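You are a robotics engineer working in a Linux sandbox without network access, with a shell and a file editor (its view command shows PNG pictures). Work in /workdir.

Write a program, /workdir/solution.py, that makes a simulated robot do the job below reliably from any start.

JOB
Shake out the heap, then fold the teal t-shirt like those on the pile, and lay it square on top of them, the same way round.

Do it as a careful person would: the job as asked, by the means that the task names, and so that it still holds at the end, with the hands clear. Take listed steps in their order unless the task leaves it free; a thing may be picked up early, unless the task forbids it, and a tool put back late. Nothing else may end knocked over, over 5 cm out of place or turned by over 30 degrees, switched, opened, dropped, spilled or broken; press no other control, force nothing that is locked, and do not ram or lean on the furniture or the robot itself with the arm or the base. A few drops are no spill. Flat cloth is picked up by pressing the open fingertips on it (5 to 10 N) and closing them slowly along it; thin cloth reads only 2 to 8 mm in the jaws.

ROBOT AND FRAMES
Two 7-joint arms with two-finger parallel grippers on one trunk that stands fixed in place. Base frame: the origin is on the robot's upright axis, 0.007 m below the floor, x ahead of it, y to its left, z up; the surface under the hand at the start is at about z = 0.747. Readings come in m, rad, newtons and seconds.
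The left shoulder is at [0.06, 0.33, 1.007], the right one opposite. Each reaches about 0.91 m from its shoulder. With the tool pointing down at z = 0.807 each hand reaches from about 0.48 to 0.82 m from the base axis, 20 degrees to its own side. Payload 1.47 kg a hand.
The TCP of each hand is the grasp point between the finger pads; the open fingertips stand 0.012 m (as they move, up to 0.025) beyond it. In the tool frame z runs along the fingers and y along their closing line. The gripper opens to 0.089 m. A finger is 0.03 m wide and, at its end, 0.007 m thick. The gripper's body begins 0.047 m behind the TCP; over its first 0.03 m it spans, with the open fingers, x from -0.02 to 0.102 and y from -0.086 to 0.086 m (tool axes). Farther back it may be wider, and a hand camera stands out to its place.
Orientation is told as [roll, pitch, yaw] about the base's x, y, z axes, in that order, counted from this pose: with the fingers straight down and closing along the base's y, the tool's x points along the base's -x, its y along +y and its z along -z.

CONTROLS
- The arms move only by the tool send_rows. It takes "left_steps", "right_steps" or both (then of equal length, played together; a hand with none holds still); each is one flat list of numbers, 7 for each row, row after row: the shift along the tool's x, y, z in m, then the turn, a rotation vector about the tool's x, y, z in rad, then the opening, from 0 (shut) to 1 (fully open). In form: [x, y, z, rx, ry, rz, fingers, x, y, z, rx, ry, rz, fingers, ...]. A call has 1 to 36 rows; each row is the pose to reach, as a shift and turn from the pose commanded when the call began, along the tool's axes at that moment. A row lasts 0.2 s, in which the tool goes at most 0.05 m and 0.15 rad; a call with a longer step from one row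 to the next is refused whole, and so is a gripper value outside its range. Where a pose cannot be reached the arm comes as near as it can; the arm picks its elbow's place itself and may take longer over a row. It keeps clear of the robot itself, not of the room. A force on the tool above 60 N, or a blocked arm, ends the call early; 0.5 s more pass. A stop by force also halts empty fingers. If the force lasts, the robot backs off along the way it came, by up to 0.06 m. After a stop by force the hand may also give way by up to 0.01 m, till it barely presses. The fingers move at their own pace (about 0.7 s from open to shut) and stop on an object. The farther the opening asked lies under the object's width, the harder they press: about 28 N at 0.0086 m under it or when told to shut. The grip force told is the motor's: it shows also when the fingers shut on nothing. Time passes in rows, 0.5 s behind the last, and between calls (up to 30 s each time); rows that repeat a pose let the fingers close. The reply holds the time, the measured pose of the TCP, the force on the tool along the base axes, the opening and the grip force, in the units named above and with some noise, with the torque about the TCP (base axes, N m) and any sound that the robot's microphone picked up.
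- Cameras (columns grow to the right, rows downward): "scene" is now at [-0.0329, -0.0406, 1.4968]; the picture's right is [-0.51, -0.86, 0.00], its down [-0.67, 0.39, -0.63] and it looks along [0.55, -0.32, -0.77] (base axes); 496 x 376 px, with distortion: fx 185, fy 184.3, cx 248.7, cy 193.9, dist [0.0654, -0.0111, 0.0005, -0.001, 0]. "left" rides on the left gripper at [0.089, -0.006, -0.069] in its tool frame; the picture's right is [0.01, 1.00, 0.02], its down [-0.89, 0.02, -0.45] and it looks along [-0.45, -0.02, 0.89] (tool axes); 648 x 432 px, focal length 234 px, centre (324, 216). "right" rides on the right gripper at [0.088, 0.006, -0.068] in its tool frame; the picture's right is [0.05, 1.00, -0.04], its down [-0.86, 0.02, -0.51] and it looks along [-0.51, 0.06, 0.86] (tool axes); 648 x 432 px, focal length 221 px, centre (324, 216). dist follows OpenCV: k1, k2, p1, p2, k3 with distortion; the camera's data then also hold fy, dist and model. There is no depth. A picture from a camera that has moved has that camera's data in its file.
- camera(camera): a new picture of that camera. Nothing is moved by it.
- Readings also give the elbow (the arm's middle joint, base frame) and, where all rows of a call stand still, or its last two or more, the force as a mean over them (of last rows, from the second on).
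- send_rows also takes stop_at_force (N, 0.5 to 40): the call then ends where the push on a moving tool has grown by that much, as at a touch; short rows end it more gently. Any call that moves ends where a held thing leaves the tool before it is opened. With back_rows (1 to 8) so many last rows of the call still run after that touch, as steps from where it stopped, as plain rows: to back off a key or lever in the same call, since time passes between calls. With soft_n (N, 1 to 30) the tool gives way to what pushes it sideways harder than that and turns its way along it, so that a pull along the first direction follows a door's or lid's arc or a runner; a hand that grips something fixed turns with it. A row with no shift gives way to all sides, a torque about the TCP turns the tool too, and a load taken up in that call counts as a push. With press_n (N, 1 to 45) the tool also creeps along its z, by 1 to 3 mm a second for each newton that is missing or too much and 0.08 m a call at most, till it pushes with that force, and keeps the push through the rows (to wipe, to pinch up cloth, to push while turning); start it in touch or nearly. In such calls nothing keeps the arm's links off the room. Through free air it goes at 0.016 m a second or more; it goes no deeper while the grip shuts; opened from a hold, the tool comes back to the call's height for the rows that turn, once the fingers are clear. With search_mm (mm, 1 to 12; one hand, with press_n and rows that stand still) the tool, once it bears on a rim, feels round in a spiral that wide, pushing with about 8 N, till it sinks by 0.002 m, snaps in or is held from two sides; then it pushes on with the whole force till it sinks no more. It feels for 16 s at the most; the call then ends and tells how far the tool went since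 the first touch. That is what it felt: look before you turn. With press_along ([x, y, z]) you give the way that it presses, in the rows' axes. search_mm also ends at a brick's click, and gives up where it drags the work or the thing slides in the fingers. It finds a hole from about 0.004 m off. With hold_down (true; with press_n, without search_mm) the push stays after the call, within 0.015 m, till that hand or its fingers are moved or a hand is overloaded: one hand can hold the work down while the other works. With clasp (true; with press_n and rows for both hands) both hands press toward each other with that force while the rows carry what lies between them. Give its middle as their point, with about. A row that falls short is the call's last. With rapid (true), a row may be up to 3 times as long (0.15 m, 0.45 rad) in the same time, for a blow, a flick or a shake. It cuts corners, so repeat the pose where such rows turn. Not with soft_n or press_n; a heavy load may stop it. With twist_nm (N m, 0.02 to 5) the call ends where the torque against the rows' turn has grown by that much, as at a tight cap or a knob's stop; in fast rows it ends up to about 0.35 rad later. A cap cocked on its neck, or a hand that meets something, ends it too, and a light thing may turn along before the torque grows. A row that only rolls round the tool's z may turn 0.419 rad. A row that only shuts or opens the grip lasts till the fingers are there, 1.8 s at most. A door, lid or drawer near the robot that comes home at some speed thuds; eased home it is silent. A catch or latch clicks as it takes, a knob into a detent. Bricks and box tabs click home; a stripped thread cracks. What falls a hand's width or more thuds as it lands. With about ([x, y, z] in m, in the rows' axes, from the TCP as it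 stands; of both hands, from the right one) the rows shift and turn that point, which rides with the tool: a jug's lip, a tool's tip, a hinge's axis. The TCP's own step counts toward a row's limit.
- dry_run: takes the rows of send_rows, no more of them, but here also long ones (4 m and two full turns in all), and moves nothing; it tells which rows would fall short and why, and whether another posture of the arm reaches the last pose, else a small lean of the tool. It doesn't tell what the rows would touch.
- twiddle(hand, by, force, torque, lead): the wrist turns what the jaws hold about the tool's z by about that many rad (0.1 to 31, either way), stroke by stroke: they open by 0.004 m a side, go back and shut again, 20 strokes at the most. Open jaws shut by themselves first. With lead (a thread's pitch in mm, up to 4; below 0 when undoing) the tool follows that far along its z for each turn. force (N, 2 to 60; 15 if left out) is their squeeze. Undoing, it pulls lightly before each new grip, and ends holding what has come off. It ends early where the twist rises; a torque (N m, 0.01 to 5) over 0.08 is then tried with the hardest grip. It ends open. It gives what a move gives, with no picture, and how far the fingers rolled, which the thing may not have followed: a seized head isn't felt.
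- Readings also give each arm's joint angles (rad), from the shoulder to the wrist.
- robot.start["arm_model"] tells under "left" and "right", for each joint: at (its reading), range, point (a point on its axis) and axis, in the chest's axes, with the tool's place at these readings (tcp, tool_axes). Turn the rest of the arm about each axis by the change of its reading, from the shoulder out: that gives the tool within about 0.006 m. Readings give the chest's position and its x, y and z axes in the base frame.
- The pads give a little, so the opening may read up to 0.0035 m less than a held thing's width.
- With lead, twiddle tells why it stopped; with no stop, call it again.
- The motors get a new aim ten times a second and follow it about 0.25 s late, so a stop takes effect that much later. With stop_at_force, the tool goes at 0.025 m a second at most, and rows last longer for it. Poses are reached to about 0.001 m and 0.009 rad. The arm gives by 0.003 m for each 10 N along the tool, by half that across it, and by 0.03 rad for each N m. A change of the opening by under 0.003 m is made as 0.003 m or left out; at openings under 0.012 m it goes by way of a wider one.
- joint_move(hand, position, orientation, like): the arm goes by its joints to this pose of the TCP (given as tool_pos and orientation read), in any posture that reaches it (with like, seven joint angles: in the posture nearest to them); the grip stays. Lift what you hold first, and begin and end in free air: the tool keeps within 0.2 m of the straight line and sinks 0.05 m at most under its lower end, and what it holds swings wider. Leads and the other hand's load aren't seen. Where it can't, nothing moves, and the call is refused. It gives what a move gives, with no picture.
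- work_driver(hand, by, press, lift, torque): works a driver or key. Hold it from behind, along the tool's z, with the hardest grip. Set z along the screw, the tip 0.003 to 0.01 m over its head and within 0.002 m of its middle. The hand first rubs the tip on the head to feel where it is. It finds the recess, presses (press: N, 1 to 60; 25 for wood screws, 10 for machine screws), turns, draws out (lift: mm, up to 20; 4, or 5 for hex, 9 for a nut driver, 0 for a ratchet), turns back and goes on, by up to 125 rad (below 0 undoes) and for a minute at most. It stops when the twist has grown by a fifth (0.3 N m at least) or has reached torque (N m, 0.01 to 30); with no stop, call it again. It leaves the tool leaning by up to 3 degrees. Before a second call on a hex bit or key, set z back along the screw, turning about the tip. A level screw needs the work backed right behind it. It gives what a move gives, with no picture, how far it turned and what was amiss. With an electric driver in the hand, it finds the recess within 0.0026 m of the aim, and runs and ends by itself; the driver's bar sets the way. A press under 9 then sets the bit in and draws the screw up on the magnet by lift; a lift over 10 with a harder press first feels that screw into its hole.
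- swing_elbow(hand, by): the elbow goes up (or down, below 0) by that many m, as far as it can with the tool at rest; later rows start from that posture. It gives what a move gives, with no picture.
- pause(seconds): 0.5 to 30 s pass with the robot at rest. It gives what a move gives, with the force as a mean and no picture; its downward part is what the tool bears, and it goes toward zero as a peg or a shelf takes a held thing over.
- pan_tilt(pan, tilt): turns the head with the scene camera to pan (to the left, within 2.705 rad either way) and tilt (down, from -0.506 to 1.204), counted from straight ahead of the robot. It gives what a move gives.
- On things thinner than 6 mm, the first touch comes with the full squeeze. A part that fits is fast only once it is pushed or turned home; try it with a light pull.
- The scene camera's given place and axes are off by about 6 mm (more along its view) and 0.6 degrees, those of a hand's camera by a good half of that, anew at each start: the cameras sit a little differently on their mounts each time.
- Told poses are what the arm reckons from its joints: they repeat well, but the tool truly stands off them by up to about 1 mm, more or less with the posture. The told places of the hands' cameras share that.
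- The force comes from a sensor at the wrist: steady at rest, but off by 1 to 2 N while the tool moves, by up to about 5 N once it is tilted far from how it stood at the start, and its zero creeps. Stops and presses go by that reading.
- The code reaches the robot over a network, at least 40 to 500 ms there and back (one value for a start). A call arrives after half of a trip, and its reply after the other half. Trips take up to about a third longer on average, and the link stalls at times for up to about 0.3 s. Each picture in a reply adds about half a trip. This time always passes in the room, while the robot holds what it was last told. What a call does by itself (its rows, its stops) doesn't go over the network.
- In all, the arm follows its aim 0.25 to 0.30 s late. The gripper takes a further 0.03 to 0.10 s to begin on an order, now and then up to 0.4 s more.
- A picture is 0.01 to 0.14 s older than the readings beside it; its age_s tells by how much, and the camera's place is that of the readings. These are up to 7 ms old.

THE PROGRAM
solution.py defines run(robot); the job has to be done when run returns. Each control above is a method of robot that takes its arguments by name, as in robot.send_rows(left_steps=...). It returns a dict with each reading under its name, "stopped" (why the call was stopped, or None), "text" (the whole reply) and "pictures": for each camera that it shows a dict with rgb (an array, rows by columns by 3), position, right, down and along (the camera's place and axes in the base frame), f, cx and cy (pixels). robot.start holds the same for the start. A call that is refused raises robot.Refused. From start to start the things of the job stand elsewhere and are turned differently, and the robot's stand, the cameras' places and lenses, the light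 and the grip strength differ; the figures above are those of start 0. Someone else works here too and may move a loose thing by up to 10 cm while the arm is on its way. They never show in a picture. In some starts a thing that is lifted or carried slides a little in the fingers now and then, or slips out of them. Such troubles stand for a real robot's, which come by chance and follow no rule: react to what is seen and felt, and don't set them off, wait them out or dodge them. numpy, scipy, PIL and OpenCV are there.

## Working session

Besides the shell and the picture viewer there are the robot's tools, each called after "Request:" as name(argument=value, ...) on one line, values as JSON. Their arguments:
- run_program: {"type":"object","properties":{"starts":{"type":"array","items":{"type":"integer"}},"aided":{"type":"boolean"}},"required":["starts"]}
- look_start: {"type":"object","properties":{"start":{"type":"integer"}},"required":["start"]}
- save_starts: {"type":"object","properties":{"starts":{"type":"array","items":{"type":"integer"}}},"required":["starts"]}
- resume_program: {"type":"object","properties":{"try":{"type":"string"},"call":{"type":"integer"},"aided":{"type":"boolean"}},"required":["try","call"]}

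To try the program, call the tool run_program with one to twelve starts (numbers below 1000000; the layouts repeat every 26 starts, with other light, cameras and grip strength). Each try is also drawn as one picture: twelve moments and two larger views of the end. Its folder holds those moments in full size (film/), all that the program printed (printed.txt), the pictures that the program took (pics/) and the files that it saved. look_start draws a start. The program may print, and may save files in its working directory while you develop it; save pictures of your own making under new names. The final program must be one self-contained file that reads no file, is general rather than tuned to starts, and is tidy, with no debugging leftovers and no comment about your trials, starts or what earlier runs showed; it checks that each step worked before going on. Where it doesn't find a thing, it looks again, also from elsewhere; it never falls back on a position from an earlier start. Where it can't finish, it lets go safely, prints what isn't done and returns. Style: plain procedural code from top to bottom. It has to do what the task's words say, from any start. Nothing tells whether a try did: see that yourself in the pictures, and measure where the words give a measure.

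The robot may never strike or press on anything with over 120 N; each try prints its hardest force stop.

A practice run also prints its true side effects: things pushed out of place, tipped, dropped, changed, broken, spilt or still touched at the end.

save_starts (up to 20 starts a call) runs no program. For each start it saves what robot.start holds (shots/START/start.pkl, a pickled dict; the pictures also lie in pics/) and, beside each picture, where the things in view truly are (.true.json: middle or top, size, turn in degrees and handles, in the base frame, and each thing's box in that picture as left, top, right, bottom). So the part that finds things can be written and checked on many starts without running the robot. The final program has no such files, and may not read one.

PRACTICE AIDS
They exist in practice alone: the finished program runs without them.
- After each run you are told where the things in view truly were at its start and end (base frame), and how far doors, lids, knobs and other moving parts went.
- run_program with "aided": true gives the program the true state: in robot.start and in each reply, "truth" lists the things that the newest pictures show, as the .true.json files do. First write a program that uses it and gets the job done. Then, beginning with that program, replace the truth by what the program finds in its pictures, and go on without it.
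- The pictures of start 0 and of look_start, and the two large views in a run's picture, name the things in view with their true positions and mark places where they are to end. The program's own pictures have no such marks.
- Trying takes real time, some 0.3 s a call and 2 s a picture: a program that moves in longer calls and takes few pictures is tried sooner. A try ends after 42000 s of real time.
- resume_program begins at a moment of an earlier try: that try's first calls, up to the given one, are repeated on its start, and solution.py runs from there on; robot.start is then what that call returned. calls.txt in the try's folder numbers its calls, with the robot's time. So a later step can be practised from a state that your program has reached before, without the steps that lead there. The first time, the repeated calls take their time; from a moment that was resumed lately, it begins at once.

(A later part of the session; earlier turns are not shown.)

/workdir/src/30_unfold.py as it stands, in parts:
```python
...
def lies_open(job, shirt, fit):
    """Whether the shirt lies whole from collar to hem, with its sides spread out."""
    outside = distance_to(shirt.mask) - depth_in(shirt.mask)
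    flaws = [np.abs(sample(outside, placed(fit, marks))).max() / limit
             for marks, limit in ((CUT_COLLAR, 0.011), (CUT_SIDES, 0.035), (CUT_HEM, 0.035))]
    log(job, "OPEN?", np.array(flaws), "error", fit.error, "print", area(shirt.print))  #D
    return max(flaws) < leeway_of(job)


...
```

```bash
cd /workdir && cat src/25_fit.py src/40_fold.py src/90_run.py
```

```text
# ---------------------------------------------------------------- the cut of a t-shirt
# In the shirt's own frame x runs from the hem to the collar and y across; the origin is the body's middle.

HALF_CUT = np.array([(0.202, 0), (0.215, 0.052), (0.200, 0.066), (0.172, 0.140),
                     (0.115, 0.250), (0.030, 0.207), (0.043, 0.160), (-0.215, 0.157)])
CUT = np.vstack([HALF_CUT, HALF_CUT[:0:-1] * (1, -1)])
HEM_CORNERS, SLEEVE_TIPS = CUT[[7, 8]], CUT[[4, 11]]
CUT_AT = from_cells(MAP_SHAPE[::-1]) / 2 + MAP_ORIGIN / 2
CUT_MASK = filled(CUT + CUT_AT)
CUT_DISTANCE = distance_to(CUT_MASK) - depth_in(CUT_MASK)
CUT_EDGE = outline(CUT_MASK)[::10] - CUT_AT
CUT_COLLAR = np.array([(np.interp(abs(y), *HALF_CUT[:4].T[::-1]), y) for y in np.linspace(-0.1, 0.1, 31)])
CUT_SIDES = np.array([(x, y) for x in np.linspace(-0.15, -0.02, 8) for y in (-0.158, 0.158)])
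CUT_HEM = np.linspace((-0.215, -0.08), (-0.215, 0.08), 7)


def smooth_sample(field, points):
    return ndimage.map_coordinates(field, to_cells(points).T[::-1], order=1, mode="nearest")


def mirrored(points, crease):
    """How far points lie beyond a crease (normal's heading, offset), and their mirror images in it."""
    beyond = points @ ray(crease[0]) - crease[1]
    return beyond, points - 2 * beyond[..., None] * ray(crease[0])


def misfits(edge, outside, centre, angle, crease, read):
    """Distances between a seen outline and the cut, laid at `centre` and `angle` and folded over at `crease`."""
    centre = np.asarray(centre)[..., None, :]
    beyond, image = mirrored(edge, crease)
    layers = [read(CUT_DISTANCE, turned(points - centre, -angle) + CUT_AT) for points in (edge, image)]
    model = turned(CUT_EDGE, angle) + centre
    over, image = mirrored(model, crease)
    sticking_out = read(outside, np.where(over[..., None] > 0, image, model))
    return np.concatenate([np.maximum(beyond, np.minimum(*layers)), sticking_out], -1)


def fit_creased(shirt):
    """The best match of the cut, folded over along one crease, to the shirt's outline."""
    edge = outline(shirt.mask)
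    normals = np.radians(np.arange(0, 360, 3))
    offsets = edge @ ray(normals).T
    rims = np.percentile(offsets, 90, axis=0)
    straight = np.exp(-((offsets - rims) / 0.015) ** 2).sum(0)
    peaks = np.flatnonzero(straight == ndimage.maximum_filter1d(straight, 11, mode="wrap"))
    edge, outside = edge[::max(len(edge) // 80, 1)], distance_to(shirt.mask)
    centres = shirt.centre + np.dstack(np.meshgrid(*[np.linspace(-0.14, 0.14, 15)] * 2)).reshape(-1, 2)
    guesses = []
    for peak in peaks[np.argsort(-straight[peaks])[:4]]:
        crease = normals[peak], rims[peak]
        kept = centres[mirrored(centres, crease)[0] < 0.03]
        for angle in np.radians(np.arange(0, 360, 10)):
            cost = np.abs(misfits(edge, outside, kept, angle, crease, sample)).mean(1)
            guesses.append((cost.min(), *kept[np.argmin(cost)], angle, *crease))
    fits = [optimize.least_squares(lambda p: misfits(edge, outside, p[:2], p[2], p[3:], smooth_sample), guess[1:],
                                   loss="soft_l1", f_scale=0.005, diff_step=1e-3, max_nfev=25)
            for guess in sorted(guesses)[:8]]
    best = min(fits, key=lambda fit: fit.cost)
    return SimpleNamespace(centre=best.x[:2], angle=wrap(best.x[2]), crease=best.x[3:], error=np.abs(best.fun).mean())


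def fit_open(shirt, angle):
    """The cut laid onto an open shirt by its collar, which lies roughly toward `angle`, and by its sides."""
    outside = distance_to(shirt.mask) - depth_in(shirt.mask)
    marks = np.vstack([CUT_COLLAR, CUT_SIDES])
    fits = [optimize.least_squares(lambda p: smooth_sample(outside, turned(marks, p[2]) + p[:2]),
                                   [*(shirt.centre + shift * left_of(ray(angle))), angle + turn],
                                   loss="soft_l1", f_scale=0.004)
            for shift in (-0.02, 0.02) for turn in (-0.1, 0.1)]
    best = min(fits, key=lambda fit: fit.cost)
    return SimpleNamespace(centre=best.x[:2], angle=wrap(best.x[2]), crease=(0, 9), error=np.abs(best.fun).mean())


def placed(fit, points):
    """Where points of the cut lie on the table."""
    points = turned(points, fit.angle) + fit.centre
    over, image = mirrored(points, fit.crease)
    return np.where(over[..., None] > 0, image, points)



# ---------------------------------------------------------------- folding

def turn_over(job, tip, out, crease, zone):
    """Carry the edge at `tip` over a crease to its mirror image, and draw it on till `zone` is free of cloth."""
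    bite, gap = 0.028, 0.04
    held = tip - bite * out
    beyond, target = mirrored(held, crease)
    turn = 2 * wrap(crease[0] - heading(out))
    yaw = pinch_yaw(job, "right", tip, easy_yaw("right", held, heading(left_of(out)) + turn / 2) - turn / 2)
    route = []
    for phase in np.linspace(0, np.pi, 9)[1:]:
        part = (1 - np.cos(phase)) / 2
        height = 0.004 + 0.012 * part + beyond * (0.4 * np.sin(phase) + 0.9 * min(part, 1 - part))
        route.append(pose_at(job, "right", held + part * (target - held), height, yaw + part * turn, lean=0.2 * part))
    done = (pinch(job, {"right": pose_at(job, "right", held + out * gap / 2, 0.008, yaw, gap)}, (*(-out * gap / 2), 0))
            and glide(job, {"right": route}) and holds(job, "right"))
    view = done and shirt_in(job, photo(job, "right"), 0.008)
    if view:
        left_over = sample(view.mask, zone).mean() * size(zone[0, -1] - zone[0, 0])
        pull = min(2 * left_over, job.pile.width - 0.01 - bite - beyond)
        log(job, "PULL", left_over, pull, "beyond", beyond)  #D
        log_map(job, "pull", view.colours, [view.mask], [target], [zone[:, 0]])  #D
        if pull > 0.005:
            glide(job, {"right": [pose_at(job, "right", target - pull * ray(crease[0]), 0.016, yaw + turn)]}, 0.02)
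    let_go(job, ["right"], -0.03 * ray(crease[0]) * done)


def fold_sides(job, shirt, fit):
    """Fold each side onto the back, first by its sleeve and then by its hem; returns the view of the strip."""
    along, half = ray(fit.angle), job.pile.width / 2 - 0.002
    hem = sample(distance_to(shirt.mask), placed(fit, CUT_HEM)).mean() + CUT_HEM[0, 0]
    for side in (1, -1):
        across = side * left_of(along)
        crease = (heading(across), fit.centre @ across + half)
        for station, stretch in ((0.075, (0.05, 0.16)), (hem + 0.022, (hem + 0.02, hem + 0.09))):
            zone = placed(fit, [[(x, side * y) for y in np.linspace(half, half + 0.06, 60)]
                                for x in np.linspace(*stretch, 10)])
            for _ in range(2):
                tip, out = tip_of(shirt, lambda edge: edge @ across - np.abs((edge - fit.centre) @ along - station))
                log(job, "SIDE", side, station, mirrored(tip, crease)[0])  #D
                if mirrored(tip, crease)[0] < 0.032:
                    break
                out = ray(crease[0] + (station > 0) * np.clip(wrap(heading(out) - crease[0]), -0.45, 0.45))
                turn_over(job, tip, out, crease, zone)
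                shirt = find_shirt(job, 0.45)
    return shirt


def box_of(shirt, angle):
    """The rectangle of a folded shirt whose collar lies roughly toward `angle`, and the cloth in its frame."""
    edge = outline(shirt.mask)
    angle += wrap(np.radians(cv2.minAreaRect(edge.astype(np.float32))[2]) - angle, np.pi / 2)
    box = squared_up(shirt.mask, angle)
    box.cloth = turned(points_of(shirt.mask) - box.centre, -box.angle)
    return box


def find_box(job, angle):
    return box_of(find_shirt(job, 0.45, 0.014), angle)


def end_grips(box, end, bite):
    """Two points inside the corners at the collar's end (1) or the other one (-1), in the box's frame."""
    along, across = box.cloth.T
    near_end = np.abs(end * along - box.length / 2 + 0.04) < 0.015
    sides = np.percentile(across[near_end], (98, 2))
    edges = np.array([np.max(end * along[np.abs(across - lane) < 0.004]) for lane in sides + (-0.016, 0.016)])
    lanes = sides.mean() + max(np.ptp(sides) / 2 - 0.016, 0.069) * np.array([1, -1])
    return np.column_stack([end * (np.minimum(edges, edges.min() + 0.006) - bite), lanes])


def stance_cost(job, pair):
    """How hard it is to pinch two neighbouring corners; 1 is about the limit."""
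    line = line_of(pair)
    cost = awkwardness(job, pair) + excess(np.abs(line + 1.25) - 0.4, 0.45)
    for index, (hand, leans) in enumerate(zip(HANDS, ((0.3, 0.5, 0.7), (-0.1, 0)))):
        cost += excess(0.03 - spare_on_table(job, hand, pair[..., index, :], line, leans), 0.02)
    return cost


def on_table(box, points):
    return box.centre + turned(points, box.angle)


def slid(box, plans, points, part=1.0):
    """Where points of a box get to in a slide, whose plan holds the shift, the turn and the right hand's place."""
    return box.centre + part * plans[..., None, :2] + turned(points, box.angle + part * plans[..., 2:3])


def sliding_hands(box, plans, part):
    return slid(box, plans, plans[..., None, 3:] * [[-1], [1]] * (1 + min(0.08 * part, 0.02)), part)


def plan_slide(job, box, effort):
    half = np.array([box.length, box.width]) / 2
    spots = np.array([(x, y) for x in (-1, -0.5, 0, 0.5, 1) for y in (-1, 1)]) * half

    def cost(plans):
        strain = np.max([awkwardness(job, sliding_hands(box, plans, part)) for part in (0, 0.3, 0.7, 1)], axis=0)
        crowding = sum(excess(margin - sample(job.gangway, slid(box, plans, spots, part)), 0.02).sum(1)
                       + excess(margin - 0.02 - sample(job.room, slid(box, plans, spots, part)), 0.03).sum(1)
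                       for part, margin in ((0.3, 0.005), (0.7, 0.005), (1, 0.035)))
        return (3 * np.log1p(effort(lambda points: slid(box, plans, points))) + strain + excess(strain - 0.7, 0.2)
                + crowding - 2 * size(plans[:, 3:]) / half[0] + size(plans[:, :2]) + 0.2 * np.abs(plans[:, 2]))

    limits = np.array([0.25, 0.3, 1.9, *np.abs(half - (0.04, 0.035))])
    return cheapest(cost, -limits, limits)[1]


def bring_to_hand(job, box, effort):
    """Slide a folded shirt under both hands till it lies well for the next step; returns its box."""
    for _ in range(4):
        plan = plan_slide(job, box, effort)
        now, then = (effort(lambda points: slid(box, plan, points, part)) for part in (0, 1))
        log(job, "AIM", now, then, box.centre, box.angle, box.length, box.width, plan, np.array([awkwardness(job, sliding_hands(box, plan, part)) for part in (0, 0.5, 1)]))  #D
        if now < 1.2 * then + 1:
            break
        rows = int(max((size(plan[:2]) + abs(plan[2]) * size(plan[3:])) / 0.02, abs(plan[2]) / 0.09)) + 2
        poses = [both_at(job, sliding_hands(box, plan, part), 0.01, 0.05) for part in (0, 0, *np.linspace(0, 1, rows))]
        pressed = come_down(job, poses[0])
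        if pressed:
            glide(job, {hand: [both[hand] for both in poses] for hand in HANDS}, press_n=4)
        turn = pressed * (job.yaw["right"] - poses[0]["right"][3])
        glide(job, {hand: [lifted_clear(job, hand)] for hand in HANDS})
        park(job, "left")
        job.shirt_at = box.centre + pressed * plan[:2]
        box = find_box(job, box.angle + turn)
    return box


def is_neat(job, box, length):
    """Whether a folded shirt is square, of the wanted size, and has nothing sticking out."""
    sticking_out = (np.abs(box.cloth) - (box.length / 2, box.width / 2)).max()
    flaws = (abs(box.length - length) / (0.09 * length), abs(box.width - job.pile.width) / 0.02,
             sticking_out / 0.012, (1 - area(box.mask) / (box.length * box.width)) / 0.13)
    log(job, "NEAT?", np.array(flaws), box.length, box.width)  #D
    return max(flaws) < leeway_of(job)


def handedness(job):
    """1 if the pile's collars point away from the robot, so that the left hand goes to the pile's left; else -1."""
    return 1 if abs(wrap(job.pile.angle - 0.35)) < 1.6 else -1


def corner_pair(station, order):
    """Points near both sides of a folded shirt; with order 1 the left hand's is on its left, seen toward the collar."""
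    return np.array([(station, 0.07), (station, -0.07)])[::order]


def corners_are_up(job, box, end, grips):
    """Whether each hand's camera sees bare table where its corner lay."""
    for hand, (station, lane) in zip(HANDS, grips):
        patch = np.dstack(np.meshgrid(station + end * np.linspace(0, 0.025, 12), lane * np.linspace(0.6, 1.2, 12)))
        colours, seen = redraw(photo(job, hand), np.insert(on_table(box, patch), 2, job.table + 0.004, axis=-1))
        log(job, "UP?", hand, (teal(colours) & seen).mean(), seen.mean())  #D
        if (teal(colours) & seen).mean() > 0.25:
            return False
    return True


def brush_off(job, out):
    """Let go with both hands, and stroke the pinched edge flat toward `out`."""
    stroke = ((0.008, 0, 0.016), (0.015, 0, 0.03), *((way, 0, 0.03) for way in np.linspace(0.015, 0.065, 5)),
              *((0.07, rise, 0.03) for rise in (0.01, 0.035, 0.07)))
    play(job, {hand: [within_reach(hand, changed(where(job, hand), (*(way * out), rise), gap))
                      for way, rise, gap in stroke] for hand in HANDS})
    park(job, "left")


def take_corners(job, box, end, order, bite, roll):
    """Pinch and raise both corners of an end, farther in after each miss; returns the box, grips and bite."""
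    for bite in bite + np.array([0, 0.008, 0.016]):
        out, gap = end * ray(box.angle), bite + 0.015
        grips = end_grips(box, end, bite)[::order]
        taken = on_table(box, grips)
        poses = both_at(job, taken + out * gap / 2, 0.005, gap, -roll * order * end)
        if pinch(job, poses, -np.append(out, roll) * gap / 2):
            if carry(job, [(taken - 0.04 * out, 0.06)]) and corners_are_up(job, box, end, grips):
                return box, grips, bite
            carry(job, [(taken, 0.012)])
        brush_off(job, out)
        box = find_box(job, box.angle)
    return None, None, None


def halve(job, strip):
    """Fold one end of the strip onto the other with both hands.

    Returns the packet's box, or None, and the end that lies on top: 1 for the collar's, -1 for the hem's.
    """
    ways = [(end, order, pull) for end in (1, -1) for order in (1, -1) for pull in (0, 0.08, 0.15)]

    def effort(at, end, order, pull):
        taken, pulled, landed = (at(corner_pair(end * station, order)) for station in (0.19, 0.1 + pull, pull - 0.185))
        crease = at(corner_pair(end * pull, order))
        return (stance_cost(job, taken) + arms_cost(pulled) + awkwardness(job, landed) + 2 * pull
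                + excess(0.05 - sample(job.room, crease), 0.02).sum(-1)
                + excess(0.05 - sample(job.gangway, pulled), 0.02).sum(-1) + 0.8 * (order == handedness(job)))

    strip = bring_to_hand(job, strip, lambda at: np.min([effort(at, *way) for way in ways], axis=0))
    end, order, pull = min(ways, key=lambda way: effort(lambda points: on_table(strip, points), *way))
    if not is_neat(job, strip, 2 * job.pile.length):
        return None, end
    strip, taken, bite = take_corners(job, strip, end, order, 0.03, 0.07)
    if not strip:
        return None, end
    out = end * ray(strip.angle)
    landed = end_grips(strip, -end, bite + 0.009).mean(0) + (taken - taken.mean(0)) * (-1, 1)
    taken, landed = on_table(strip, taken), on_table(strip, landed)
    radius = size(landed - taken).mean() / 2
    log(job, "HALVE", end, order, pull, taken.ravel(), landed.ravel())  #D
    arch = [(taken + pull * out + (landed - taken) * (1 - np.cos(phase)) / 2, 0.013 + 0.92 * radius * np.sin(phase))
            for phase in np.linspace(0.4 if pull else 0.7, np.pi, 8)]
    if not (carry(job, arch, step=0.035) and holds(job, *HANDS)):
        return None, end
    brush_off(job, -out)
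    find_pile(job, job.pile.centre)
    job.shirt_at = strip.centre + out * (pull - strip.length / 4)
    return find_box(job, heading(-out)), end


def stack(job, packet, face):
    """Lift the packet by the corners beside its collar and trail it onto the pile, face up."""
    order = face * handedness(job)
    packet = bring_to_hand(job, packet, lambda at: stance_cost(job, at(corner_pair(0.09, order))))
    if not is_neat(job, packet, job.pile.length + 0.015):
        return False
    packet, grips, _ = take_corners(job, packet, 1, order, 0.035, 0.15)
    if not packet:
        return False
    out, hang = ray(packet.angle), packet.length / 2 + grips[:, 0].mean()
    taken = on_table(packet, grips)

    def over_pile(back, height):
        return on_table(job.pile, grips * (1, face) - (back + 0.003, 0)), PILE_HEIGHT + height

    across = turning_way(taken - 0.8 * hang * out, *over_pile(hang + 0.04, hang + 0.06))
    if not (carry(job, [(taken - 0.3 * hang * out, 0.7 * hang), *across]) and holds(job, *HANDS)):
        return False
    snap(job)  #D
    down = [over_pile(back * hang, rise * hang) for back, rise in ((1.03, 1.03), (0.6, 0.72), (0.2, 0.35))]
    if not (carry(job, [*down, over_pile(0, 0.014)], step=0.03) and holds(job, *HANDS)):
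        return False
    brush_off(job, ray(job.pile.angle))
    return True


def turning_way(start, end, height):
    """Stations from one pair to another that keep the hands equally far apart."""
    return [(pair_at(start.mean(0) + part * (end - start).mean(0), line, span_of(start)), height)
            for part, line in zip(np.linspace(0, 1, 6), np.linspace(line_of(start), line_of(end), 6))]


def lies_on_pile(job):
    """Whether the pile is as square as before, with the new shirt's print where the last one's was."""
    before, after = job.pile, pile_in(job, look(job, job.pile.centre, 0.4), job.pile.centre)
    return bool(after) and size(after.print_at - before.print_at) < 0.035 and max(
        after.length - before.length, after.width - before.width) < 0.04


def run(robot):
    job = SimpleNamespace(robot=robot, reply=robot.start, table=NOMINAL_TABLE, rounds=ROUNDS,
                          random=np.random.default_rng(0),
                          yaw=dict.fromkeys(HANDS, 0.0), gap=dict.fromkeys(HANDS, FULL_GAP))
    job.mount = camera_mount(job, "right")
    try:
        for hand in HANDS:
            unwind(job, hand, rest_pose(hand))
        job.reply = robot.pan_tilt(pan=float(heading(SHOW_AT)), tilt=0.65)
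        survey(job)
        while True:
            shirt, fit = shake_out(job)
            packet, face = halve(job, box_of(fold_sides(job, shirt, fit), fit.angle))
            if packet and stack(job, packet, face):
                break
            set_down(job)
        if not lies_on_pile(job):
            raise Unfinished("the t-shirt does not lie square on the pile")
    except (Unfinished, robot.Refused) as trouble:
        print("Not done:", trouble)
    set_down(job)
```

```bash
cd /workdir && sed -i 's/(CUT_COLLAR, 0.011)/(CUT_COLLAR, 0.017)/' src/30_unfold.py && cat dev/variant.py && cat build.sh && cat dev/debug.py && ./build.sh dev/variant.py && cat dev/mock.py && ls runs | tail -30
```

```text
def snap(job, cam='scene'):
    log_photo(job, 'scene', job.robot.camera(camera=cam)["pictures"][cam])
ROUNDS = 14
#!/bin/bash
# ./build.sh [extra files]  -> solution.py with logging ; ./build.sh final -> clean
cd /workdir
if [ "$1" = final ]; then cat src/*.py | grep -v '#D$' > solution.py; else cat src/*.py "$@" dev/debug.py > solution.py; fi
python3 -m py_compile solution.py && wc -l solution.py
python3 dev/names.py

import time as _time, pickle as _pickle, traceback as _tb
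_T0 = _time.time()
_N = [0]
np.set_printoptions(precision=3, suppress=True, linewidth=200)
def log(job, *a):
    with open('log.txt', 'a') as f:
        print('[%d %.0f/%.0f]' % (getattr(job.robot, 'n', 0), job.reply.get('t', 0), _time.time() - _T0), *a, file=f)
def log_move(job, paths, options):
    r = job.reply
    s = ' '.join('%s %s F%s g%.1f:%.0f' % (h[0], where(job, h)[:6], r[h + '_ft_force'], 1000 * r[h + '_finger_gap'], r[h + '_grasp_force']) for h in paths)
    extra = [l for l in r['text'].split('\n') if not l.startswith(('t:', 'left_', 'right_', 'chest', 'head', 'stops so far', 'left joints', 'right joints'))]
    log(job, ' mv', s, options or '', ('!! %s %s' % (r['stopped'], extra)) if r['stopped'] or extra else '')
def log_photo(job, hand, picture):
    _N[0] += 1
    T = [t for t in getattr(job.robot, 'truth', None) or [] if 't-shirt' in t['name']]
    st = {k: v for k, v in vars(job).items() if k not in ('robot', 'reply', 'room', 'gangway', 'elbowroom')}
    import gzip
    _pickle.dump(dict(hand=hand, picture=picture, truth=T, job=st, call=job.robot.n, reply={k: v for k, v in job.reply.items() if k != 'pictures'}), gzip.open('ph%03d.pkl' % _N[0], 'wb', 1))
    t = [t for t in T if t['name'] == 'teal t-shirt']
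    log(job, 'photo', _N[0], hand, {k: t[0].get(k) for k in ('own_corners', 'neck', 'lies_open', 'top_z')} if t else '')
def log_map(job, name, colours, masks=(), points=(), lines=()):
    im = colours.clip(0, 255).astype('u1').copy()
    cols = [(255, 255, 0), (255, 0, 255), (0, 255, 0), (255, 128, 0), (255, 255, 255)]
    for m, c in zip(masks, cols):
        cv2.drawContours(im, cv2.findContours(m.astype('u1'), cv2.RETR_LIST, cv2.CHAIN_APPROX_NONE)[0], -1, c, 1)
    for l in lines:
        cv2.polylines(im, [np.rint(to_cells(l)).astype('i4')], False, (255, 255, 255), 1)
    for k, p in enumerate(points):
        cv2.circle(im, tuple(int(v) for v in np.rint(to_cells(p[:2]))), 3, [(255, 0, 0), (0, 0, 255), (0, 255, 0), (255, 0, 255)][k % 4], -1)
    im = im.transpose(1, 0, 2)[::-1, ::-1, ::-1]
    _N.append(0)
    cv2.imwrite('m%03d_%02d_%s.jpg' % (_N[0], len(_N), name), im, [cv2.IMWRITE_JPEG_QUALITY, 92])
class _Wrap:
    def __init__(s, r, n=0):
        s.r = r; s.n = n; s.start = r.start; s.Refused = r.Refused; s.truth = r.start.get('truth')
    def __getattr__(s, k):
        def f(**kw):
            out = getattr(s.r, k)(**kw)
            s.n += 1
            if k == 'camera': s.truth = out.get('truth')
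            return out
        return f
_run = run
def run(robot):
    try:
        _run(_Wrap(robot))
    except Exception:
        open('log.txt', 'a').write(_tb.format_exc())
        print(_tb.format_exc()[-60:])
1377 solution.py
# smoke test: a kinematic robot that shows recorded pictures
import sys, os, glob, gzip, pickle, numpy as np
from scipy.spatial.transform import Rotation as R
os.makedirs('/tmp/mock',exist_ok=True); os.chdir('/tmp/mock'); os.system('rm -f /tmp/mock/*')
G={}; exec(open('/workdir/solution.py').read(),G)
d='/workdir/runs/'+sys.argv[1]
P=[pickle.load(gzip.open(f)) for f in sorted(glob.glob(d+'/ph*.pkl'))]
class Bot:
    class Refused(Exception): pass
    def __init__(s):
        s.st=pickle.load(open('/workdir/shots/1/start.pkl','rb')); s.start=dict(s.st); s.k=0
    def r(s,stop=None): return dict(s.st,stopped=stop,text='')
    def send_rows(s,**kw):
        for h in ('left','right'):
            if h+'_steps' not in kw: continue
            rows=np.reshape(kw[h+'_steps'],(-1,7)); assert len(rows)<=36
            m=3 if kw.get('rapid') else 1; full=np.vstack([np.zeros(7),rows]); rot=R.from_rotvec(full[:,3:6])
            if np.linalg.norm(np.diff(full[:,:3],axis=0),axis=1).max()>0.05*m or (rot[:-1].inv()*rot[1:]).magnitude().max()>0.15*m: raise ValueError('long step')
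            F=np.diag([-1.,1,-1]); M=R.from_euler('xyz',s.st[h+'_orientation']).as_matrix()@F
            p=s.st[h+'_tool_pos']+M@rows[-1,:3]; p[2]=max(p[2],P[-1]['job']['table']+0.024); s.st[h+'_tool_pos']=p
            s.st[h+'_orientation']=R.from_matrix(M@rot[-1].as_matrix()@F).as_euler('xyz'); s.st[h+'_finger_gap']=max(0.003,rows[-1,6]*0.089)
        return s.r('touch' if kw.get('stop_at_force')==4 else None)
    def joint_move(s,hand,position,orientation,like=None):
        s.st[hand+'_tool_pos']=np.array(position); s.st[hand+'_orientation']=orientation; return s.r()
    def pan_tilt(s,**k): return s.r()
    def pause(s,**k): return s.r()
    def camera(s,camera):
        if camera=='scene': return dict(pictures={camera:[p for p in P if p['hand']=='scene'][-1]['picture']})
        if s.st[camera+'_finger_gap']>0.08:
            s.k+=1
        Q=[p for p in P if p['hand']=='right' and p['reply']['right_finger_gap']>0.08]
        return dict(pictures={camera:Q[min(s.k,len(Q))-1]['picture']})
G['run'](Bot())
020_start1
021_start1
022_start1
023_start1
024_start1
025_start52
025_start53
025_start54
025_start55
025_start56
025_start57
025_start58
025_start59
025_start60
025_start61
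025_start62
025_start63
026_start52
026_start53
026_start54
026_start55
026_start56
026_start57
026_start58
026_start59
026_start60
026_start61
026_start62
026_start63
027_start52
```

```bash
cd /workdir && for r in 026_start55 026_start60; do timeout 280 python3 dev/mock.py $r; grep -v ' mv\|photo' /tmp/mock/log.txt | cut -c1-170 | tail -32; done
```

```text
Not done: the t-shirt is not folded: it would not come to lie neatly
[69 0/4] SINGLE any [ 0.572 -0.576] 0.02718139812350273
[78 0/4] PAIR 'ends' [ 0.454 -0.209  0.652 -0.621]
[84 0/4] HANG span 0.5734767794864629 open 0.8339905794720123 error 0.010064614184019887 [0, 0]
[84 0/5] LAY 0.2933515096104344 [ 0.463 -0.36 ] -1.4075030417678944 way 1 gain -0.02 depth 0.3819999999999999 span 0.5614767794864629 [0.293 5.622 1.662 3.06 ]
[93 0/5] CREASED 0.008340699773438938 [(1, 345.4), (1, 11.8)]
[93 0/5] SINGLE any [ 0.43  -0.342] 0.0020000000949949026
[102 0/6] CREASED 0.006559297124804895 [(0, 355.4), (0, 2.3)]
[102 0/6] PAIR 'HEM' [ 0.694 -0.1    0.803 -0.365]
[108 0/6] HANG span 0.3120327744240028 open 0.8340727352393471 print 0.0
[108 0/6] LAY 2.2455109428875804 [ 0.778 -0.271] -1.1842256559760642 way -1 gain -0.02 depth 0.40499999999999986 span 0.3000327744240028 [2.246]
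[114 0/6] OPEN? [0.329 0.229 0.936] error 0.0031747508 print 0.0
[114 0/6] SIDE 1 0.075 0.09906362881606956
[118 0/6] PULL 0.05999999999999999 0.06834801448568076 beyond 0.07132911248021678
[126 0/6] SIDE 1 0.075 0.10983350549137738
[130 0/6] PULL 0.05999999999999999 0.05713511981958322 beyond 0.08254200714631432
[135 0/7] SIDE 1 -0.16286577287316323 0.084156820820255
[139 0/7] PULL 0.05929999999999999 0.08352030614564257 beyond 0.05615682082025497
[147 0/7] SIDE 1 -0.16286577287316323 0.030307437443716112
[147 0/7] SIDE -1 0.075 -0.02166396859648695
[147 0/7] SIDE -1 -0.16286577287316323 0.031862439390643205
[147 0/8] AIM 3.1081845554784002 0.4468903705595161 [ 0.642 -0.346] -2.703124720406337 0.42331454074192065 0.23006726289616491 [-0.046  0.058 -0.173 -0.011  0.08 ] [0.627
[154 0/8] AIM 2.203345132802431 0.3949606541594892 [ 0.647 -0.353] -2.8204123026894985 0.41410217414221556 0.18714026882947832 [-0.051  0.078 -0.062 -0.018  0.059] [2.092
[161 0/9] AIM 0.4767741068854039 0.3707711654925957 [ 0.617 -0.271] -2.892118564407721 0.41557189832582186 0.18982119282121518 [-0.025  0.002  0.001  0.038  0.06 ] [0.261
[161 0/9] NEAT? [0.309 0.607 0.55  0.835] 0.41557189832582186 0.18982119282121518
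[165 0/9] UP? left 0.2152777777777778 0.2152777777777778
[166 0/9] UP? right 0.4583333333333333 0.4583333333333333
[176 0/9] UP? left 0.3263888888888889 1.0
[192 0/10] UP? left 0.4444444444444444 1.0
[218 0/10] SINGLE any [ 0.486 -0.248] 0.1286325752735138
[227 0/10] SINGLE end [ 0.456 -0.244] 0.024381399154663086
[236 0/11] SINGLE flank [ 0.716 -0.472] 0.024381399154663086
[245 0/11] SINGLE end [ 0.456 -0.244] 0.024381399154663086
Not done: the t-shirt is not folded: it would not come to lie neatly
[48 0/3] CREASED 0.004023633231838754 [(1, 241.4), (1, 3.1)]
[48 0/3] SINGLE any [ 0.596 -0.188] 0.01640114808659071
[57 0/3] CREASED 0.00692637857379246 [(1, 25.4), (1, 353.3)]
[57 0/3] SINGLE end [ 0.308 -0.194] 0.030799996107816696
[69 0/3] PAIR 'ends' [ 0.417 -0.228  0.532 -0.669]
[75 0/4] HANG span 0.5721984075718454 open 0.6327637200131448 error 0.0022141629262070147 [1, 1]
[75 0/4] LAY 1.0007187148677903 [ 0.585 -0.387] -1.6546025805142817 way -1 gain -0.02 depth 0.2739999999999999 span 0.5601984075718454 [1.112 1.001 2.589 4.097]
[81 0/5] CREASED 0.006196368403069302 [(0, 118.3), (0, 41.5)]
[81 0/5] SINGLE any [ 0.376 -0.496] 0.0171814002096653
[90 0/5] PAIR 'ends' [ 0.363 -0.216  0.524 -0.674]
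[96 0/5] HANG span 0.6077526127870179 open 0.6325172527111403 error 0.0021619771412313368 [1, 1]
[96 0/6] LAY 1.0007897228582814 [ 0.583 -0.406] -1.658325899690608 way -1 gain -0.02 depth 0.2739999999999999 span 0.5957526127870179 [1.13  1.001 2.611 4.126]
[102 0/6] CREASED 0.0029846093620596544 [(1, 287.8), (1, 0.0)]
[102 0/6] PAIR 'sleeves' [ 0.587 -0.162  0.378 -0.534]
[108 0/7] HANG span 0.5385493895557504 open 0.6324077116880271 error 0.0021916654873235628 [1, 1]
[108 0/7] LAY 1.0006000138505646 [ 0.587 -0.372] -1.6482568877639898 way -1 gain -0.02 depth 0.2739999999999999 span 0.5265493895557504 [1.083 1.001 2.568 4.077]
[114 0/8] CREASED 0.010471947122646747 [(0, 0.0), (0, 171.5), (1, 7.4), (1, 443.8)]
[114 0/8] PAIR 'HEM' [ 0.366 -0.223  0.363 -0.499]
[120 0/8] HANG span 0.3098616459015288 open 0.6317504655493482 print 0.0
[120 0/8] LAY 0.5548960956047487 [ 0.711 -0.276] -1.2366559478373125 way -1 gain -0.02 depth 0.40499999999999986 span 0.2978616459015288 [0.555]
[126 0/8] OPEN? [1.668 4.697 5.253] error 0.029988248 print 0.0
[126 0/8] SINGLE any [ 0.566 -0.434] 0.014000000432133675
[135 0/9] CREASED 0.0040224472102732 [(0, 0.0), (0, 303.2), (1, 3.0), (1, 396.5)]
[135 0/9] PAIR 'HEM' [ 0.373 -0.236  0.436 -0.507]
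[141 0/9] HANG span 0.30986164590152876 open 0.6317504655493482 print 0.0
[141 0/9] LAY 0.5548960956047487 [ 0.711 -0.276] -1.2366559478373125 way -1 gain -0.02 depth 0.40499999999999986 span 0.29786164590152875 [0.555]
[147 0/9] OPEN? [1.647 1.13  2.629] error 0.011021407 print 0.0
[147 0/9] PAIR 'HEM' [ 0.658 -0.154  0.627 -0.479]
[153 0/9] HANG span 0.3098616459015288 open 0.6317504655493482 print 0.0
[153 0/9] LAY 0.5548960956047487 [ 0.711 -0.276] -1.2366559478373125 way -1 gain -0.02 depth 0.40499999999999986 span 0.2978616459015288 [0.555]
[162 0/9] OPEN? [2.141 6.282 6.761] error 0.041465722 print 0.0
[162 0/9] SINGLE any [ 0.554 -0.626] 0.015804207917421417
```

Request:
run_program(starts=[78,79,80,81,82,83,84,85,86,87,88,89], aided=true)

```text
start 78: the program ran to its end; ended at 665 s after 212 calls; force stops 0; side effects: none; picture: runs/028_start78/film.png
truly, at the start (base frame, m): teal t-shirt middle [0.484, -0.367, 0.778], its own corners (two of the hem, then the upper outer ends) [[0.507, -0.301, 0.759], [0.437, -0.35, 0.761], [0.484, -0.356, 0.748], [0.517, -0.287, 0.748]], the middle of its top edge [0.487, -0.34, 0.758], 18% lying open; folded teal t-shirt middle [0.411, 0.052, 0.777]; folded teal t-shirt middle [0.418, 0.058, 0.757]; white basket middle [0.768, 0.033, 0.777], turned -107.0 degrees
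truly, at the end (base frame, m): teal t-shirt middle [0.504, -0.42, 0.762], its own corners (two of the hem, then the upper outer ends) [[0.579, -0.196, 0.75], [0.58, -0.298, 0.755], [0.448, -0.512, 0.777], [0.4, -0.328, 0.754]], the middle of its top edge [0.426, -0.573, 0.752], 42% lying open; folded teal t-shirt middle [0.411, 0.052, 0.777]; folded teal t-shirt middle [0.418, 0.058, 0.757]
Not done: the t-shirt is not folded: it would not come to lie neatly

start 79: the program ran to its end; ended at 629 s after 203 calls; force stops 0; side effects: none; picture: runs/028_start79/film.png
truly, at the start (base frame, m): teal t-shirt middle [0.458, -0.329, 0.783], its own corners (two of the hem, then the upper outer ends) [[0.451, -0.254, 0.749], [0.445, -0.296, 0.749], [0.455, -0.375, 0.749], [0.514, -0.231, 0.749]], the middle of its top edge [0.512, -0.347, 0.749], 20% lying open; folded teal t-shirt middle [0.511, 0.082, 0.778]; folded teal t-shirt middle [0.509, 0.09, 0.758]; white basket middle [0.793, 0.06, 0.778], turned -106.0 degrees
truly, at the end (base frame, m): teal t-shirt middle [0.418, -0.369, 0.764], its own corners (two of the hem, then the upper outer ends) [[0.342, -0.64, 0.759], [0.515, -0.408, 0.75], [0.446, -0.236, 0.749], [0.443, -0.391, 0.749]], the middle of its top edge [0.422, -0.2, 0.773], 34% lying open; folded teal t-shirt middle [0.511, 0.082, 0.778]; folded teal t-shirt middle [0.509, 0.09, 0.758]
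Not done: the t-shirt is not folded: it would not come to lie neatly

start 80: the program ran to its end; ended at 643 s after 239 calls; force stops 0; side effects: none; picture: runs/028_start80/film.png
truly, at the start (base frame, m): teal t-shirt middle [0.56, -0.277, 0.763], its own corners (two of the hem, then the upper outer ends) [[0.611, -0.294, 0.736], [0.56, -0.287, 0.775], [0.63, -0.228, 0.736], [0.541, -0.358, 0.736]], the middle of its top edge [0.541, -0.251, 0.737], 19% lying open; folded teal t-shirt middle [0.492, 0.071, 0.765]; folded teal t-shirt middle [0.498, 0.077, 0.745]
truly, at the end (base frame, m): teal t-shirt middle [0.439, -0.28, 0.742], its own corners (two of the hem, then the upper outer ends) [[0.655, -0.417, 0.743], [0.629, -0.116, 0.74], [0.327, -0.05, 0.736], [0.345, -0.534, 0.737]], the middle of its top edge [0.381, -0.293, 0.737], 75% lying open; folded teal t-shirt middle [0.492, 0.071, 0.765]; folded teal t-shirt middle [0.498, 0.077, 0.745]
Not done: the t-shirt is not folded: it would not come to lie neatly

start 81: the program ran to its end; ended at 641 s after 221 calls; force stops 0; side effects: none; picture: runs/028_start81/film.png
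truly, at the start (base frame, m): teal t-shirt middle [0.587, -0.277, 0.763], its own corners (two of the hem, then the upper outer ends) [[0.635, -0.3, 0.734], [0.605, -0.3, 0.744], [0.662, -0.2, 0.734], [0.564, -0.356, 0.734]], the middle of its top edge [0.558, -0.182, 0.742], 19% lying open; folded teal t-shirt middle [0.562, -0.043, 0.763]; folded teal t-shirt middle [0.564, -0.035, 0.743]
truly, at the end (base frame, m): teal t-shirt middle [0.595, -0.258, 0.747], its own corners (two of the hem, then the upper outer ends) [[0.691, -0.225, 0.751], [0.657, -0.276, 0.744], [0.598, -0.309, 0.741], [0.587, -0.188, 0.742]], the middle of its top edge [0.702, -0.26, 0.741], 27% lying open
Not done: the pile is not to be seen

start 82: the program ran to its end; ended at 426 s after 143 calls; force stops 1, the hardest at 72 N; side effects: tee pile was pushed out of place; tee pile was pushed out of place; picture: runs/028_start82/film.png
truly, at the start (base frame, m): teal t-shirt middle [0.652, -0.338, 0.765], its own corners (two of the hem, then the upper outer ends) [[0.636, -0.271, 0.735], [0.642, -0.326, 0.734], [0.562, -0.396, 0.734], [0.714, -0.272, 0.734]], the middle of its top edge [0.655, -0.433, 0.735], 20% lying open; folded teal t-shirt middle [0.506, -0.102, 0.763]; folded teal t-shirt middle [0.514, -0.102, 0.743]
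truly, at the end (base frame, m): teal t-shirt middle [0.634, -0.327, 0.744], its own corners (two of the hem, then the upper outer ends) [[0.457, -0.41, 0.759], [0.483, -0.378, 0.747], [0.734, -0.323, 0.757], [0.72, -0.25, 0.761]], the middle of its top edge [0.813, -0.275, 0.74], 42% lying open
Not done: the pile is not to be seen

start 83: the program ran to its end; ended at 659 s after 191 calls; force stops 0; side effects: none; picture: runs/028_start83/film.png
truly, at the start (base frame, m): teal t-shirt middle [0.57, -0.367, 0.771], its own corners (two of the hem, then the upper outer ends) [[0.598, -0.459, 0.746], [0.633, -0.392, 0.746], [0.67, -0.307, 0.746], [0.526, -0.44, 0.746]], the middle of its top edge [0.581, -0.285, 0.747], 20% lying open; folded teal t-shirt middle [0.432, 0.012, 0.775]; folded teal t-shirt middle [0.436, 0.02, 0.755]; white basket middle [0.788, 0.002, 0.775], turned -98.0 degrees
truly, at the end (base frame, m): teal t-shirt middle [0.549, -0.422, 0.76], its own corners (two of the hem, then the upper outer ends) [[0.434, -0.211, 0.747], [0.606, -0.255, 0.746], [0.585, -0.557, 0.746], [0.513, -0.367, 0.746]], the middle of its top edge [0.582, -0.603, 0.751], 38% lying open; folded teal t-shirt middle [0.432, 0.012, 0.775]; folded teal t-shirt middle [0.436, 0.02, 0.755]
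Not done: the t-shirt is not folded: it would not come to lie neatly

start 84: the program ran to its end; ended at 630 s after 189 calls; force stops 0; side effects: none; picture: runs/028_start84/film.png
truly, at the start (base frame, m): teal t-shirt middle [0.467, -0.402, 0.775], its own corners (two of the hem, then the upper outer ends) [[0.447, -0.47, 0.748], [0.498, -0.446, 0.749], [0.586, -0.387, 0.749], [0.399, -0.471, 0.748]], the middle of its top edge [0.494, -0.358, 0.748], 22% lying open; folded teal t-shirt middle [0.496, -0.008, 0.777]; folded teal t-shirt middle [0.501, -0.001, 0.757]
truly, at the end (base frame, m): teal t-shirt middle [0.512, -0.379, 0.761], its own corners (two of the hem, then the upper outer ends) [[0.533, -0.453, 0.75], [0.679, -0.593, 0.752], [0.515, -0.348, 0.75], [0.432, -0.168, 0.75]], the middle of its top edge [0.425, -0.292, 0.752], 42% lying open; folded teal t-shirt middle [0.496, -0.008, 0.777]
Not done: the t-shirt is not folded: it would not come to lie neatly

start 85: the program ran to its end; ended at 558 s after 171 calls; force stops 0; side effects: none; picture: runs/028_start85/film.png
truly, at the start (base frame, m): teal t-shirt middle [0.478, -0.383, 0.782], its own corners (two of the hem, then the upper outer ends) [[0.477, -0.428, 0.75], [0.487, -0.395, 0.75], [0.573, -0.35, 0.749], [0.435, -0.462, 0.749]], the middle of its top edge [0.482, -0.342, 0.75], 18% lying open; folded teal t-shirt middle [0.432, -0.035, 0.778]; folded teal t-shirt middle [0.44, -0.033, 0.758]; white basket middle [0.759, -0.076, 0.778], turned -70.0 degrees
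truly, at the end (base frame, m): teal t-shirt middle [0.436, -0.469, 0.765], its own corners (two of the hem, then the upper outer ends) [[0.515, -0.68, 0.756], [0.442, -0.553, 0.75], [0.308, -0.306, 0.76], [0.395, -0.477, 0.756]], the middle of its top edge [0.497, -0.343, 0.75], 47% lying open; folded teal t-shirt middle [0.432, -0.035, 0.778]
Not done: the t-shirt is not folded: it would not come to lie neatly

start 86: the program ran to its end; ended at 602 s after 191 calls; force stops 0; side effects: none; picture: runs/028_start86/film.png
truly, at the start (base frame, m): teal t-shirt middle [0.513, -0.286, 0.763], its own corners (two of the hem, then the upper outer ends) [[0.467, -0.309, 0.733], [0.514, -0.278, 0.746], [0.437, -0.356, 0.732], [0.595, -0.217, 0.732]], the middle of its top edge [0.531, -0.381, 0.733], 21% lying open; folded teal t-shirt middle [0.449, -0.048, 0.761]; folded teal t-shirt middle [0.454, -0.041, 0.741]
truly, at the end (base frame, m): teal t-shirt middle [0.525, -0.405, 0.747], its own corners (two of the hem, then the upper outer ends) [[0.492, -0.239, 0.748], [0.387, -0.427, 0.734], [0.589, -0.677, 0.742], [0.558, -0.198, 0.735]], the middle of its top edge [0.6, -0.451, 0.734], 42% lying open
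Not done: the t-shirt is not folded: it would not come to lie neatly

start 87: the program ran to its end; ended at 629 s after 210 calls; force stops 0; side effects: none; picture: runs/028_start87/film.png
truly, at the start (base frame, m): teal t-shirt middle [0.408, -0.383, 0.769], its own corners (two of the hem, then the upper outer ends) [[0.447, -0.421, 0.738], [0.404, -0.385, 0.756], [0.506, -0.34, 0.738], [0.359, -0.435, 0.738]], the middle of its top edge [0.425, -0.281, 0.739], 19% lying open; folded teal t-shirt middle [0.426, -0.05, 0.767]; folded teal t-shirt middle [0.426, -0.042, 0.747]
truly, at the end (base frame, m): teal t-shirt middle [0.414, -0.048, 0.787], its own corners (two of the hem, then the upper outer ends) [[0.465, 0.065, 0.8], [0.474, -0.045, 0.779], [0.446, -0.061, 0.783], [0.404, 0.016, 0.782]], the middle of its top edge [0.49, 0.012, 0.79], 27% lying open

start 88: the program ran to its end; ended at 417 s after 139 calls; force stops 0; side effects: none; picture: runs/028_start88/film.png
truly, at the start (base frame, m): teal t-shirt middle [0.506, -0.367, 0.777], its own corners (two of the hem, then the upper outer ends) [[0.508, -0.317, 0.746], [0.503, -0.36, 0.759], [0.414, -0.419, 0.746], [0.603, -0.326, 0.746]], the middle of its top edge [0.497, -0.477, 0.751], 22% lying open; folded teal t-shirt middle [0.424, 0.019, 0.774]; folded teal t-shirt middle [0.427, 0.027, 0.754]; white basket middle [0.742, 0.027, 0.775], turned -98.0 degrees
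truly, at the end (base frame, m): teal t-shirt middle [0.412, 0.009, 0.8], its own corners (two of the hem, then the upper outer ends) [[0.48, 0.071, 0.82], [0.512, 0.007, 0.803], [0.425, -0.011, 0.794], [0.355, 0.022, 0.808]], the middle of its top edge [0.459, 0.046, 0.816], 28% lying open; folded teal t-shirt middle [0.426, 0.019, 0.772]; folded teal t-shirt middle [0.427, 0.027, 0.754]
Not done: the t-shirt does not lie square on the pile

start 89: the program ran to its end; ended at 752 s after 249 calls; force stops 0; side effects: none; picture: runs/028_start89/film.png
truly, at the start (base frame, m): teal t-shirt middle [0.484, -0.421, 0.776], its own corners (two of the hem, then the upper outer ends) [[0.463, -0.385, 0.741], [0.48, -0.385, 0.758], [0.462, -0.471, 0.74], [0.552, -0.372, 0.74]], the middle of its top edge [0.518, -0.467, 0.741], 18% lying open; folded teal t-shirt middle [0.429, -0.067, 0.769]; folded teal t-shirt middle [0.433, -0.059, 0.749]; white basket middle [0.73, -0.057, 0.769], turned -80.0 degrees
truly, at the end (base frame, m): teal t-shirt middle [0.347, -0.4, 0.753], its own corners (two of the hem, then the upper outer ends) [[0.329, -0.644, 0.748], [0.393, -0.564, 0.748], [0.391, -0.236, 0.74], [0.514, -0.381, 0.747]], the middle of its top edge [0.321, -0.214, 0.761], 46% lying open
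Not done: the t-shirt is not folded: it would not come to lie neatly
```

```bash
cd /workdir && cat dev/story.py dev/key.sh dev/seq.py && python3 dev/story.py 028
```

```text
# story.py prefix : one line of decisions per run, with photo numbers
import sys,glob,re
for d in sorted(glob.glob('/workdir/runs/%s*'%sys.argv[1])):
    out=[];k=0;flaw=''
    for l in open(d+'/log.txt'):
        m=re.match(r'\[(\d+) (\d+)/\d+\] +(\S+) ?(.*)',l)
        if not m: continue
        w,r=m.group(3),m.group(4); f=[float(x) for x in re.findall(r'-?\d+\.?\d*(?:e-?\d+)?',r)]
        if w=='photo': k=int(f[0])
        elif w=='OPEN?':
            out.append('open%d(%s%s)'%(k,','.join('%.1f'%x for x in f[:3]),' P' if f[-1]>=.0004 else ''))
        elif w=='SINGLE': out.append('%s%d'%({'any':'s','end':'e','flank':'f'}.get(r.split()[0],r.split()[0]),k))
        elif w=='ENDS': out.append('ENDS%d'%k)
        elif w=='PAIR': out.append('-'.join(re.findall(r"'(\w+)'",r))+str(k))
        elif w=='LAY': out.append('lay'+('F' if 'gain 0.1' in r else '+' if 'way 1' in r else '-'))
        elif w=='PULL': out.append('t')
        elif w=='AIM': out.append('aim%.0f'%f[0])
        elif w=='NEAT?': out.append('NEAT%d(%s)'%(k,','.join('%.1f'%x for x in f[:-2])))
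        elif w=='HALVE': out.append('HALVE%d'%f[0])
        elif w=='UP?' and f[0]>.25: out.append('notup')
        elif w=='PILE' and out: out.append('PILE')
        elif w=='mv' and '!!' in r and 'stop_at_force' not in r: out.append('!!%s'%m.group(1))
        elif w=='mv' and "press_n': 7" in r and re.search(r'g0\.[0-8]:',r): out.append('miss')
    print(d[-2:],' '.join(out))
#!/bin/bash
# key.sh run... : decisions and jaw readings
for r in "$@"; do echo "== $r"; grep -v " photo " /workdir/runs/$r/log.txt | grep -E -v " mv .*[0-9] +$| mv .*(joint|rapid|press_n': [45]|stop_at_force)" | sed -E "/press_n': 7/{s/ [lr] \[[^]]*\] F\[[^]]*\]//g; s/\{.*\}//}; s/([0-9]\.[0-9]{3})[0-9]+/\1/g; s/array//g; s/ +/ /g; s/\/[0-9]+\]/]/" | cut -c1-${W:-140}; done
# seq.py scale ncol half run:first:last ...   ortho crops of the hand photos, centred on the true shirt
from t_fit import *
sc=float(sys.argv[1]); n=int(sys.argv[2]); half=float(sys.argv[3])
ims=[];L=[]
for a in sys.argv[4:]:
    d,*r=a.split(':'); fs=sorted(glob.glob(f'runs/{d}/ph*.pkl'))
    ks=[int(f[-7:-4]) for f in fs]
    if len(r)==2: ks=[k for k in ks if int(r[0])<=k<=int(r[1])] if int(r[0])>0 else ks[int(r[0]):]
    elif len(r)==1: ks=[int(k) if int(k)>0 else ks[int(k)] for k in r[0].split(',')]
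    for k in ks:
        P=pickle.load(gzip.open(f'runs/{d}/ph{k:03d}.pkl')); p=P['picture']; job=SimpleNamespace(**P['job'])
        T=[t for t in P['truth'] if t['name']=='teal t-shirt']
        N=int(2*half/0.002*sc)
        if P['hand']=='scene':
            c=proj(p,T[0]['centre'] if T else P['reply']['right_tool_pos'])[0].astype(int); h=int(half*330)
            im=cv2.resize(np.pad(p['rgb'],((h,h),(h,h),(0,0)))[c[1]:c[1]+2*h,c[0]:c[0]+2*h],(N,N),interpolation=cv2.INTER_CUBIC)
        else:
            c=T[0]['centre'] if T else p['position']
            im=ortho(p,job.table+.01,c[0]-half,c[0]+half,c[1]-half,c[1]+half,0.002/sc)
            if T and os.environ.get('MARK'):
                for q,col in zip(T[0]['own_corners']+[T[0]['neck']],[(255,0,0)]*2+[(255,255,0)]*2+[(255,255,255)]):
                    cv2.circle(im,(int((c[1]+half-q[1])/.002*sc),int((c[0]+half-q[0])/.002*sc)),3,col,1)
        ims.append(im);L.append(d.split('start')[1]+' #%d'%k)
montage(ims,n,'view/a.png',L)
78 s4 e5 ends6 lay+ sleeves8 lay+ HEM11 lay- open13(0.7,0.1,1.0) t t t aim1 NEAT19(0.1,1.1,0.3,0.8) s20 e21 ends22 lay+ s24 ends25 lay+ HEM28 lay- open30(0.4,0.2,0.6) t t t t aim1 NEAT40(0.1,1.2,0.7,0.8) HALVE1 !!193 s43
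79 s4 e5 ends6 lay+ sleeves8 lay- HEM10 lay+ open13(0.4,0.2,0.6) t t t t aim1 NEAT22(0.3,0.3,0.7,0.6) miss notup notup s30 e31 f32 e33 f34 e35 f36 e37
80 s4 e5 ends6 lay- sleeves8 lay+ HEM11 lay- open13(0.5,0.2,0.1) t t t t aim0 NEAT24(0.3,0.8,0.7,1.0) s25 ends26 lay+ sleeves29 lay+ HEM32 lay- open35(0.4,0.1,0.2) t t t t aim0 NEAT45(0.1,0.6,0.2,0.5) HALVE1 PILE aim0 NEAT49(0.4,1.4,0.4,0.7) s50 e51 ends52 lay+
81 s4 e5 ends6 lay- sleeves8 lay- HEM10 lay- open13(0.9,0.1,0.2) t t t aim2 aim0 NEAT23(0.0,1.4,0.7,0.8) s24 ends25 lay- s27 ends28 lay+ HEM30 lay- open32(0.4,0.1,0.2) t t t t aim3 aim0 NEAT45(0.1,0.3,0.3,0.7) HALVE1 PILE PILE PILE
82 s4 e5 f6 e7 ends8 lay- sleeves10 lay- HEM12 lay+ open14(0.4,0.1,0.5) t t t t aim3 !!112 !!113 aim3 !!119 !!120 PILE aim3 !!127 PILE
83 s4 ends5 lay- sleeves7 lay- HEM9 lay+ open12(0.2,0.2,1.1) HEM12 lay+ open15(0.2,0.3,1.3) HEM15 lay+ open18(0.3,0.3,1.5) HEM18 lay+ open21(0.5,0.3,1.9) HEM21 lay+ open24(0.4,0.5,2.1) HEM24 lay+ open27(1.1,0.5,2.3) HEM27 lay+ open30(1.3,1.1,2.8) HEM30 lay+ open33(1.2,0.9,2.8) HEM33 lay+ open36(0.9,1.1,2.8) HEM36 lay+ open39(1.4,1.1,2.9) s39
84 s4 !!18 s5 ends6 lay- HEM8 lay+ open10(1.1,1.8,4.6) sleeves10 lay- s12 e13 ends14 lay- HEM16 lay- open18(1.1,0.4,0.8) HEM18 lay- open20(0.5,0.2,0.7) t t t t aim1 NEAT28(0.0,0.8,0.4,0.7) HALVE1 !!150 s31 ends32 lay+ s34
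85 s4 !!18 s5 ends6 lay+ s8 f9 ends10 lay- sleeves12 lay- HEM14 lay+ open17(0.6,0.2,0.2) t t t aim1 NEAT24(0.1,1.2,2.0,0.8) s25 ends26 lay+ s28 e29 !!156 s30
86 s4 e5 ends6 lay+ HEM8 lay- open10(0.5,0.2,0.8) t t t t aim1 NEAT21(0.3,0.6,0.5,0.6) HALVE1 PILE aim2 aim0 NEAT26(0.9,1.1,0.2,0.2) s27 e28 f29 e30 f31 e32 f33 e34 ends35 lay-
87 s4 ends5 lay+ sleeves8 lay- HEM10 lay- open12(0.9,0.1,0.6) t t t aim1 NEAT18(0.2,1.6,0.5,1.0) s19 ends20 lay+ s22 ends23 lay- HEM25 lay+ open27(0.5,0.3,0.7) t t t t aim2 NEAT35(0.6,0.1,0.6,0.5) HALVE-1 PILE aim465 aim52 aim0 NEAT41(0.3,0.4,0.2,1.1) PILE
88 s4 e5 ends6 lay+ sleeves8 lay+ HEM11 lay+ open14(0.9,0.2,0.4) t t t aim1 NEAT22(0.3,0.9,0.3,0.5) HALVE-1 PILE aim420 aim60 aim0 NEAT28(0.3,0.6,0.5,0.6)
89 s4 e5 ends6 lay- HEM8 lay- open10(0.7,0.5,0.5) t t t t aim2 aim1 NEAT21(0.1,1.3,0.7,0.7) s22 ends23 lay- sleeves25 lay+ HEM27 lay+ open29(1.0,0.2,0.3) HEM29 lay+ open32(0.8,0.3,1.1) t t t t aim2 NEAT40(0.8,1.0,0.8,0.7) HALVE-1 PILE aim642 aim116 aim0 NEAT46(0.2,1.5,0.3,0.7) s47 e48 ends49 lay+
```

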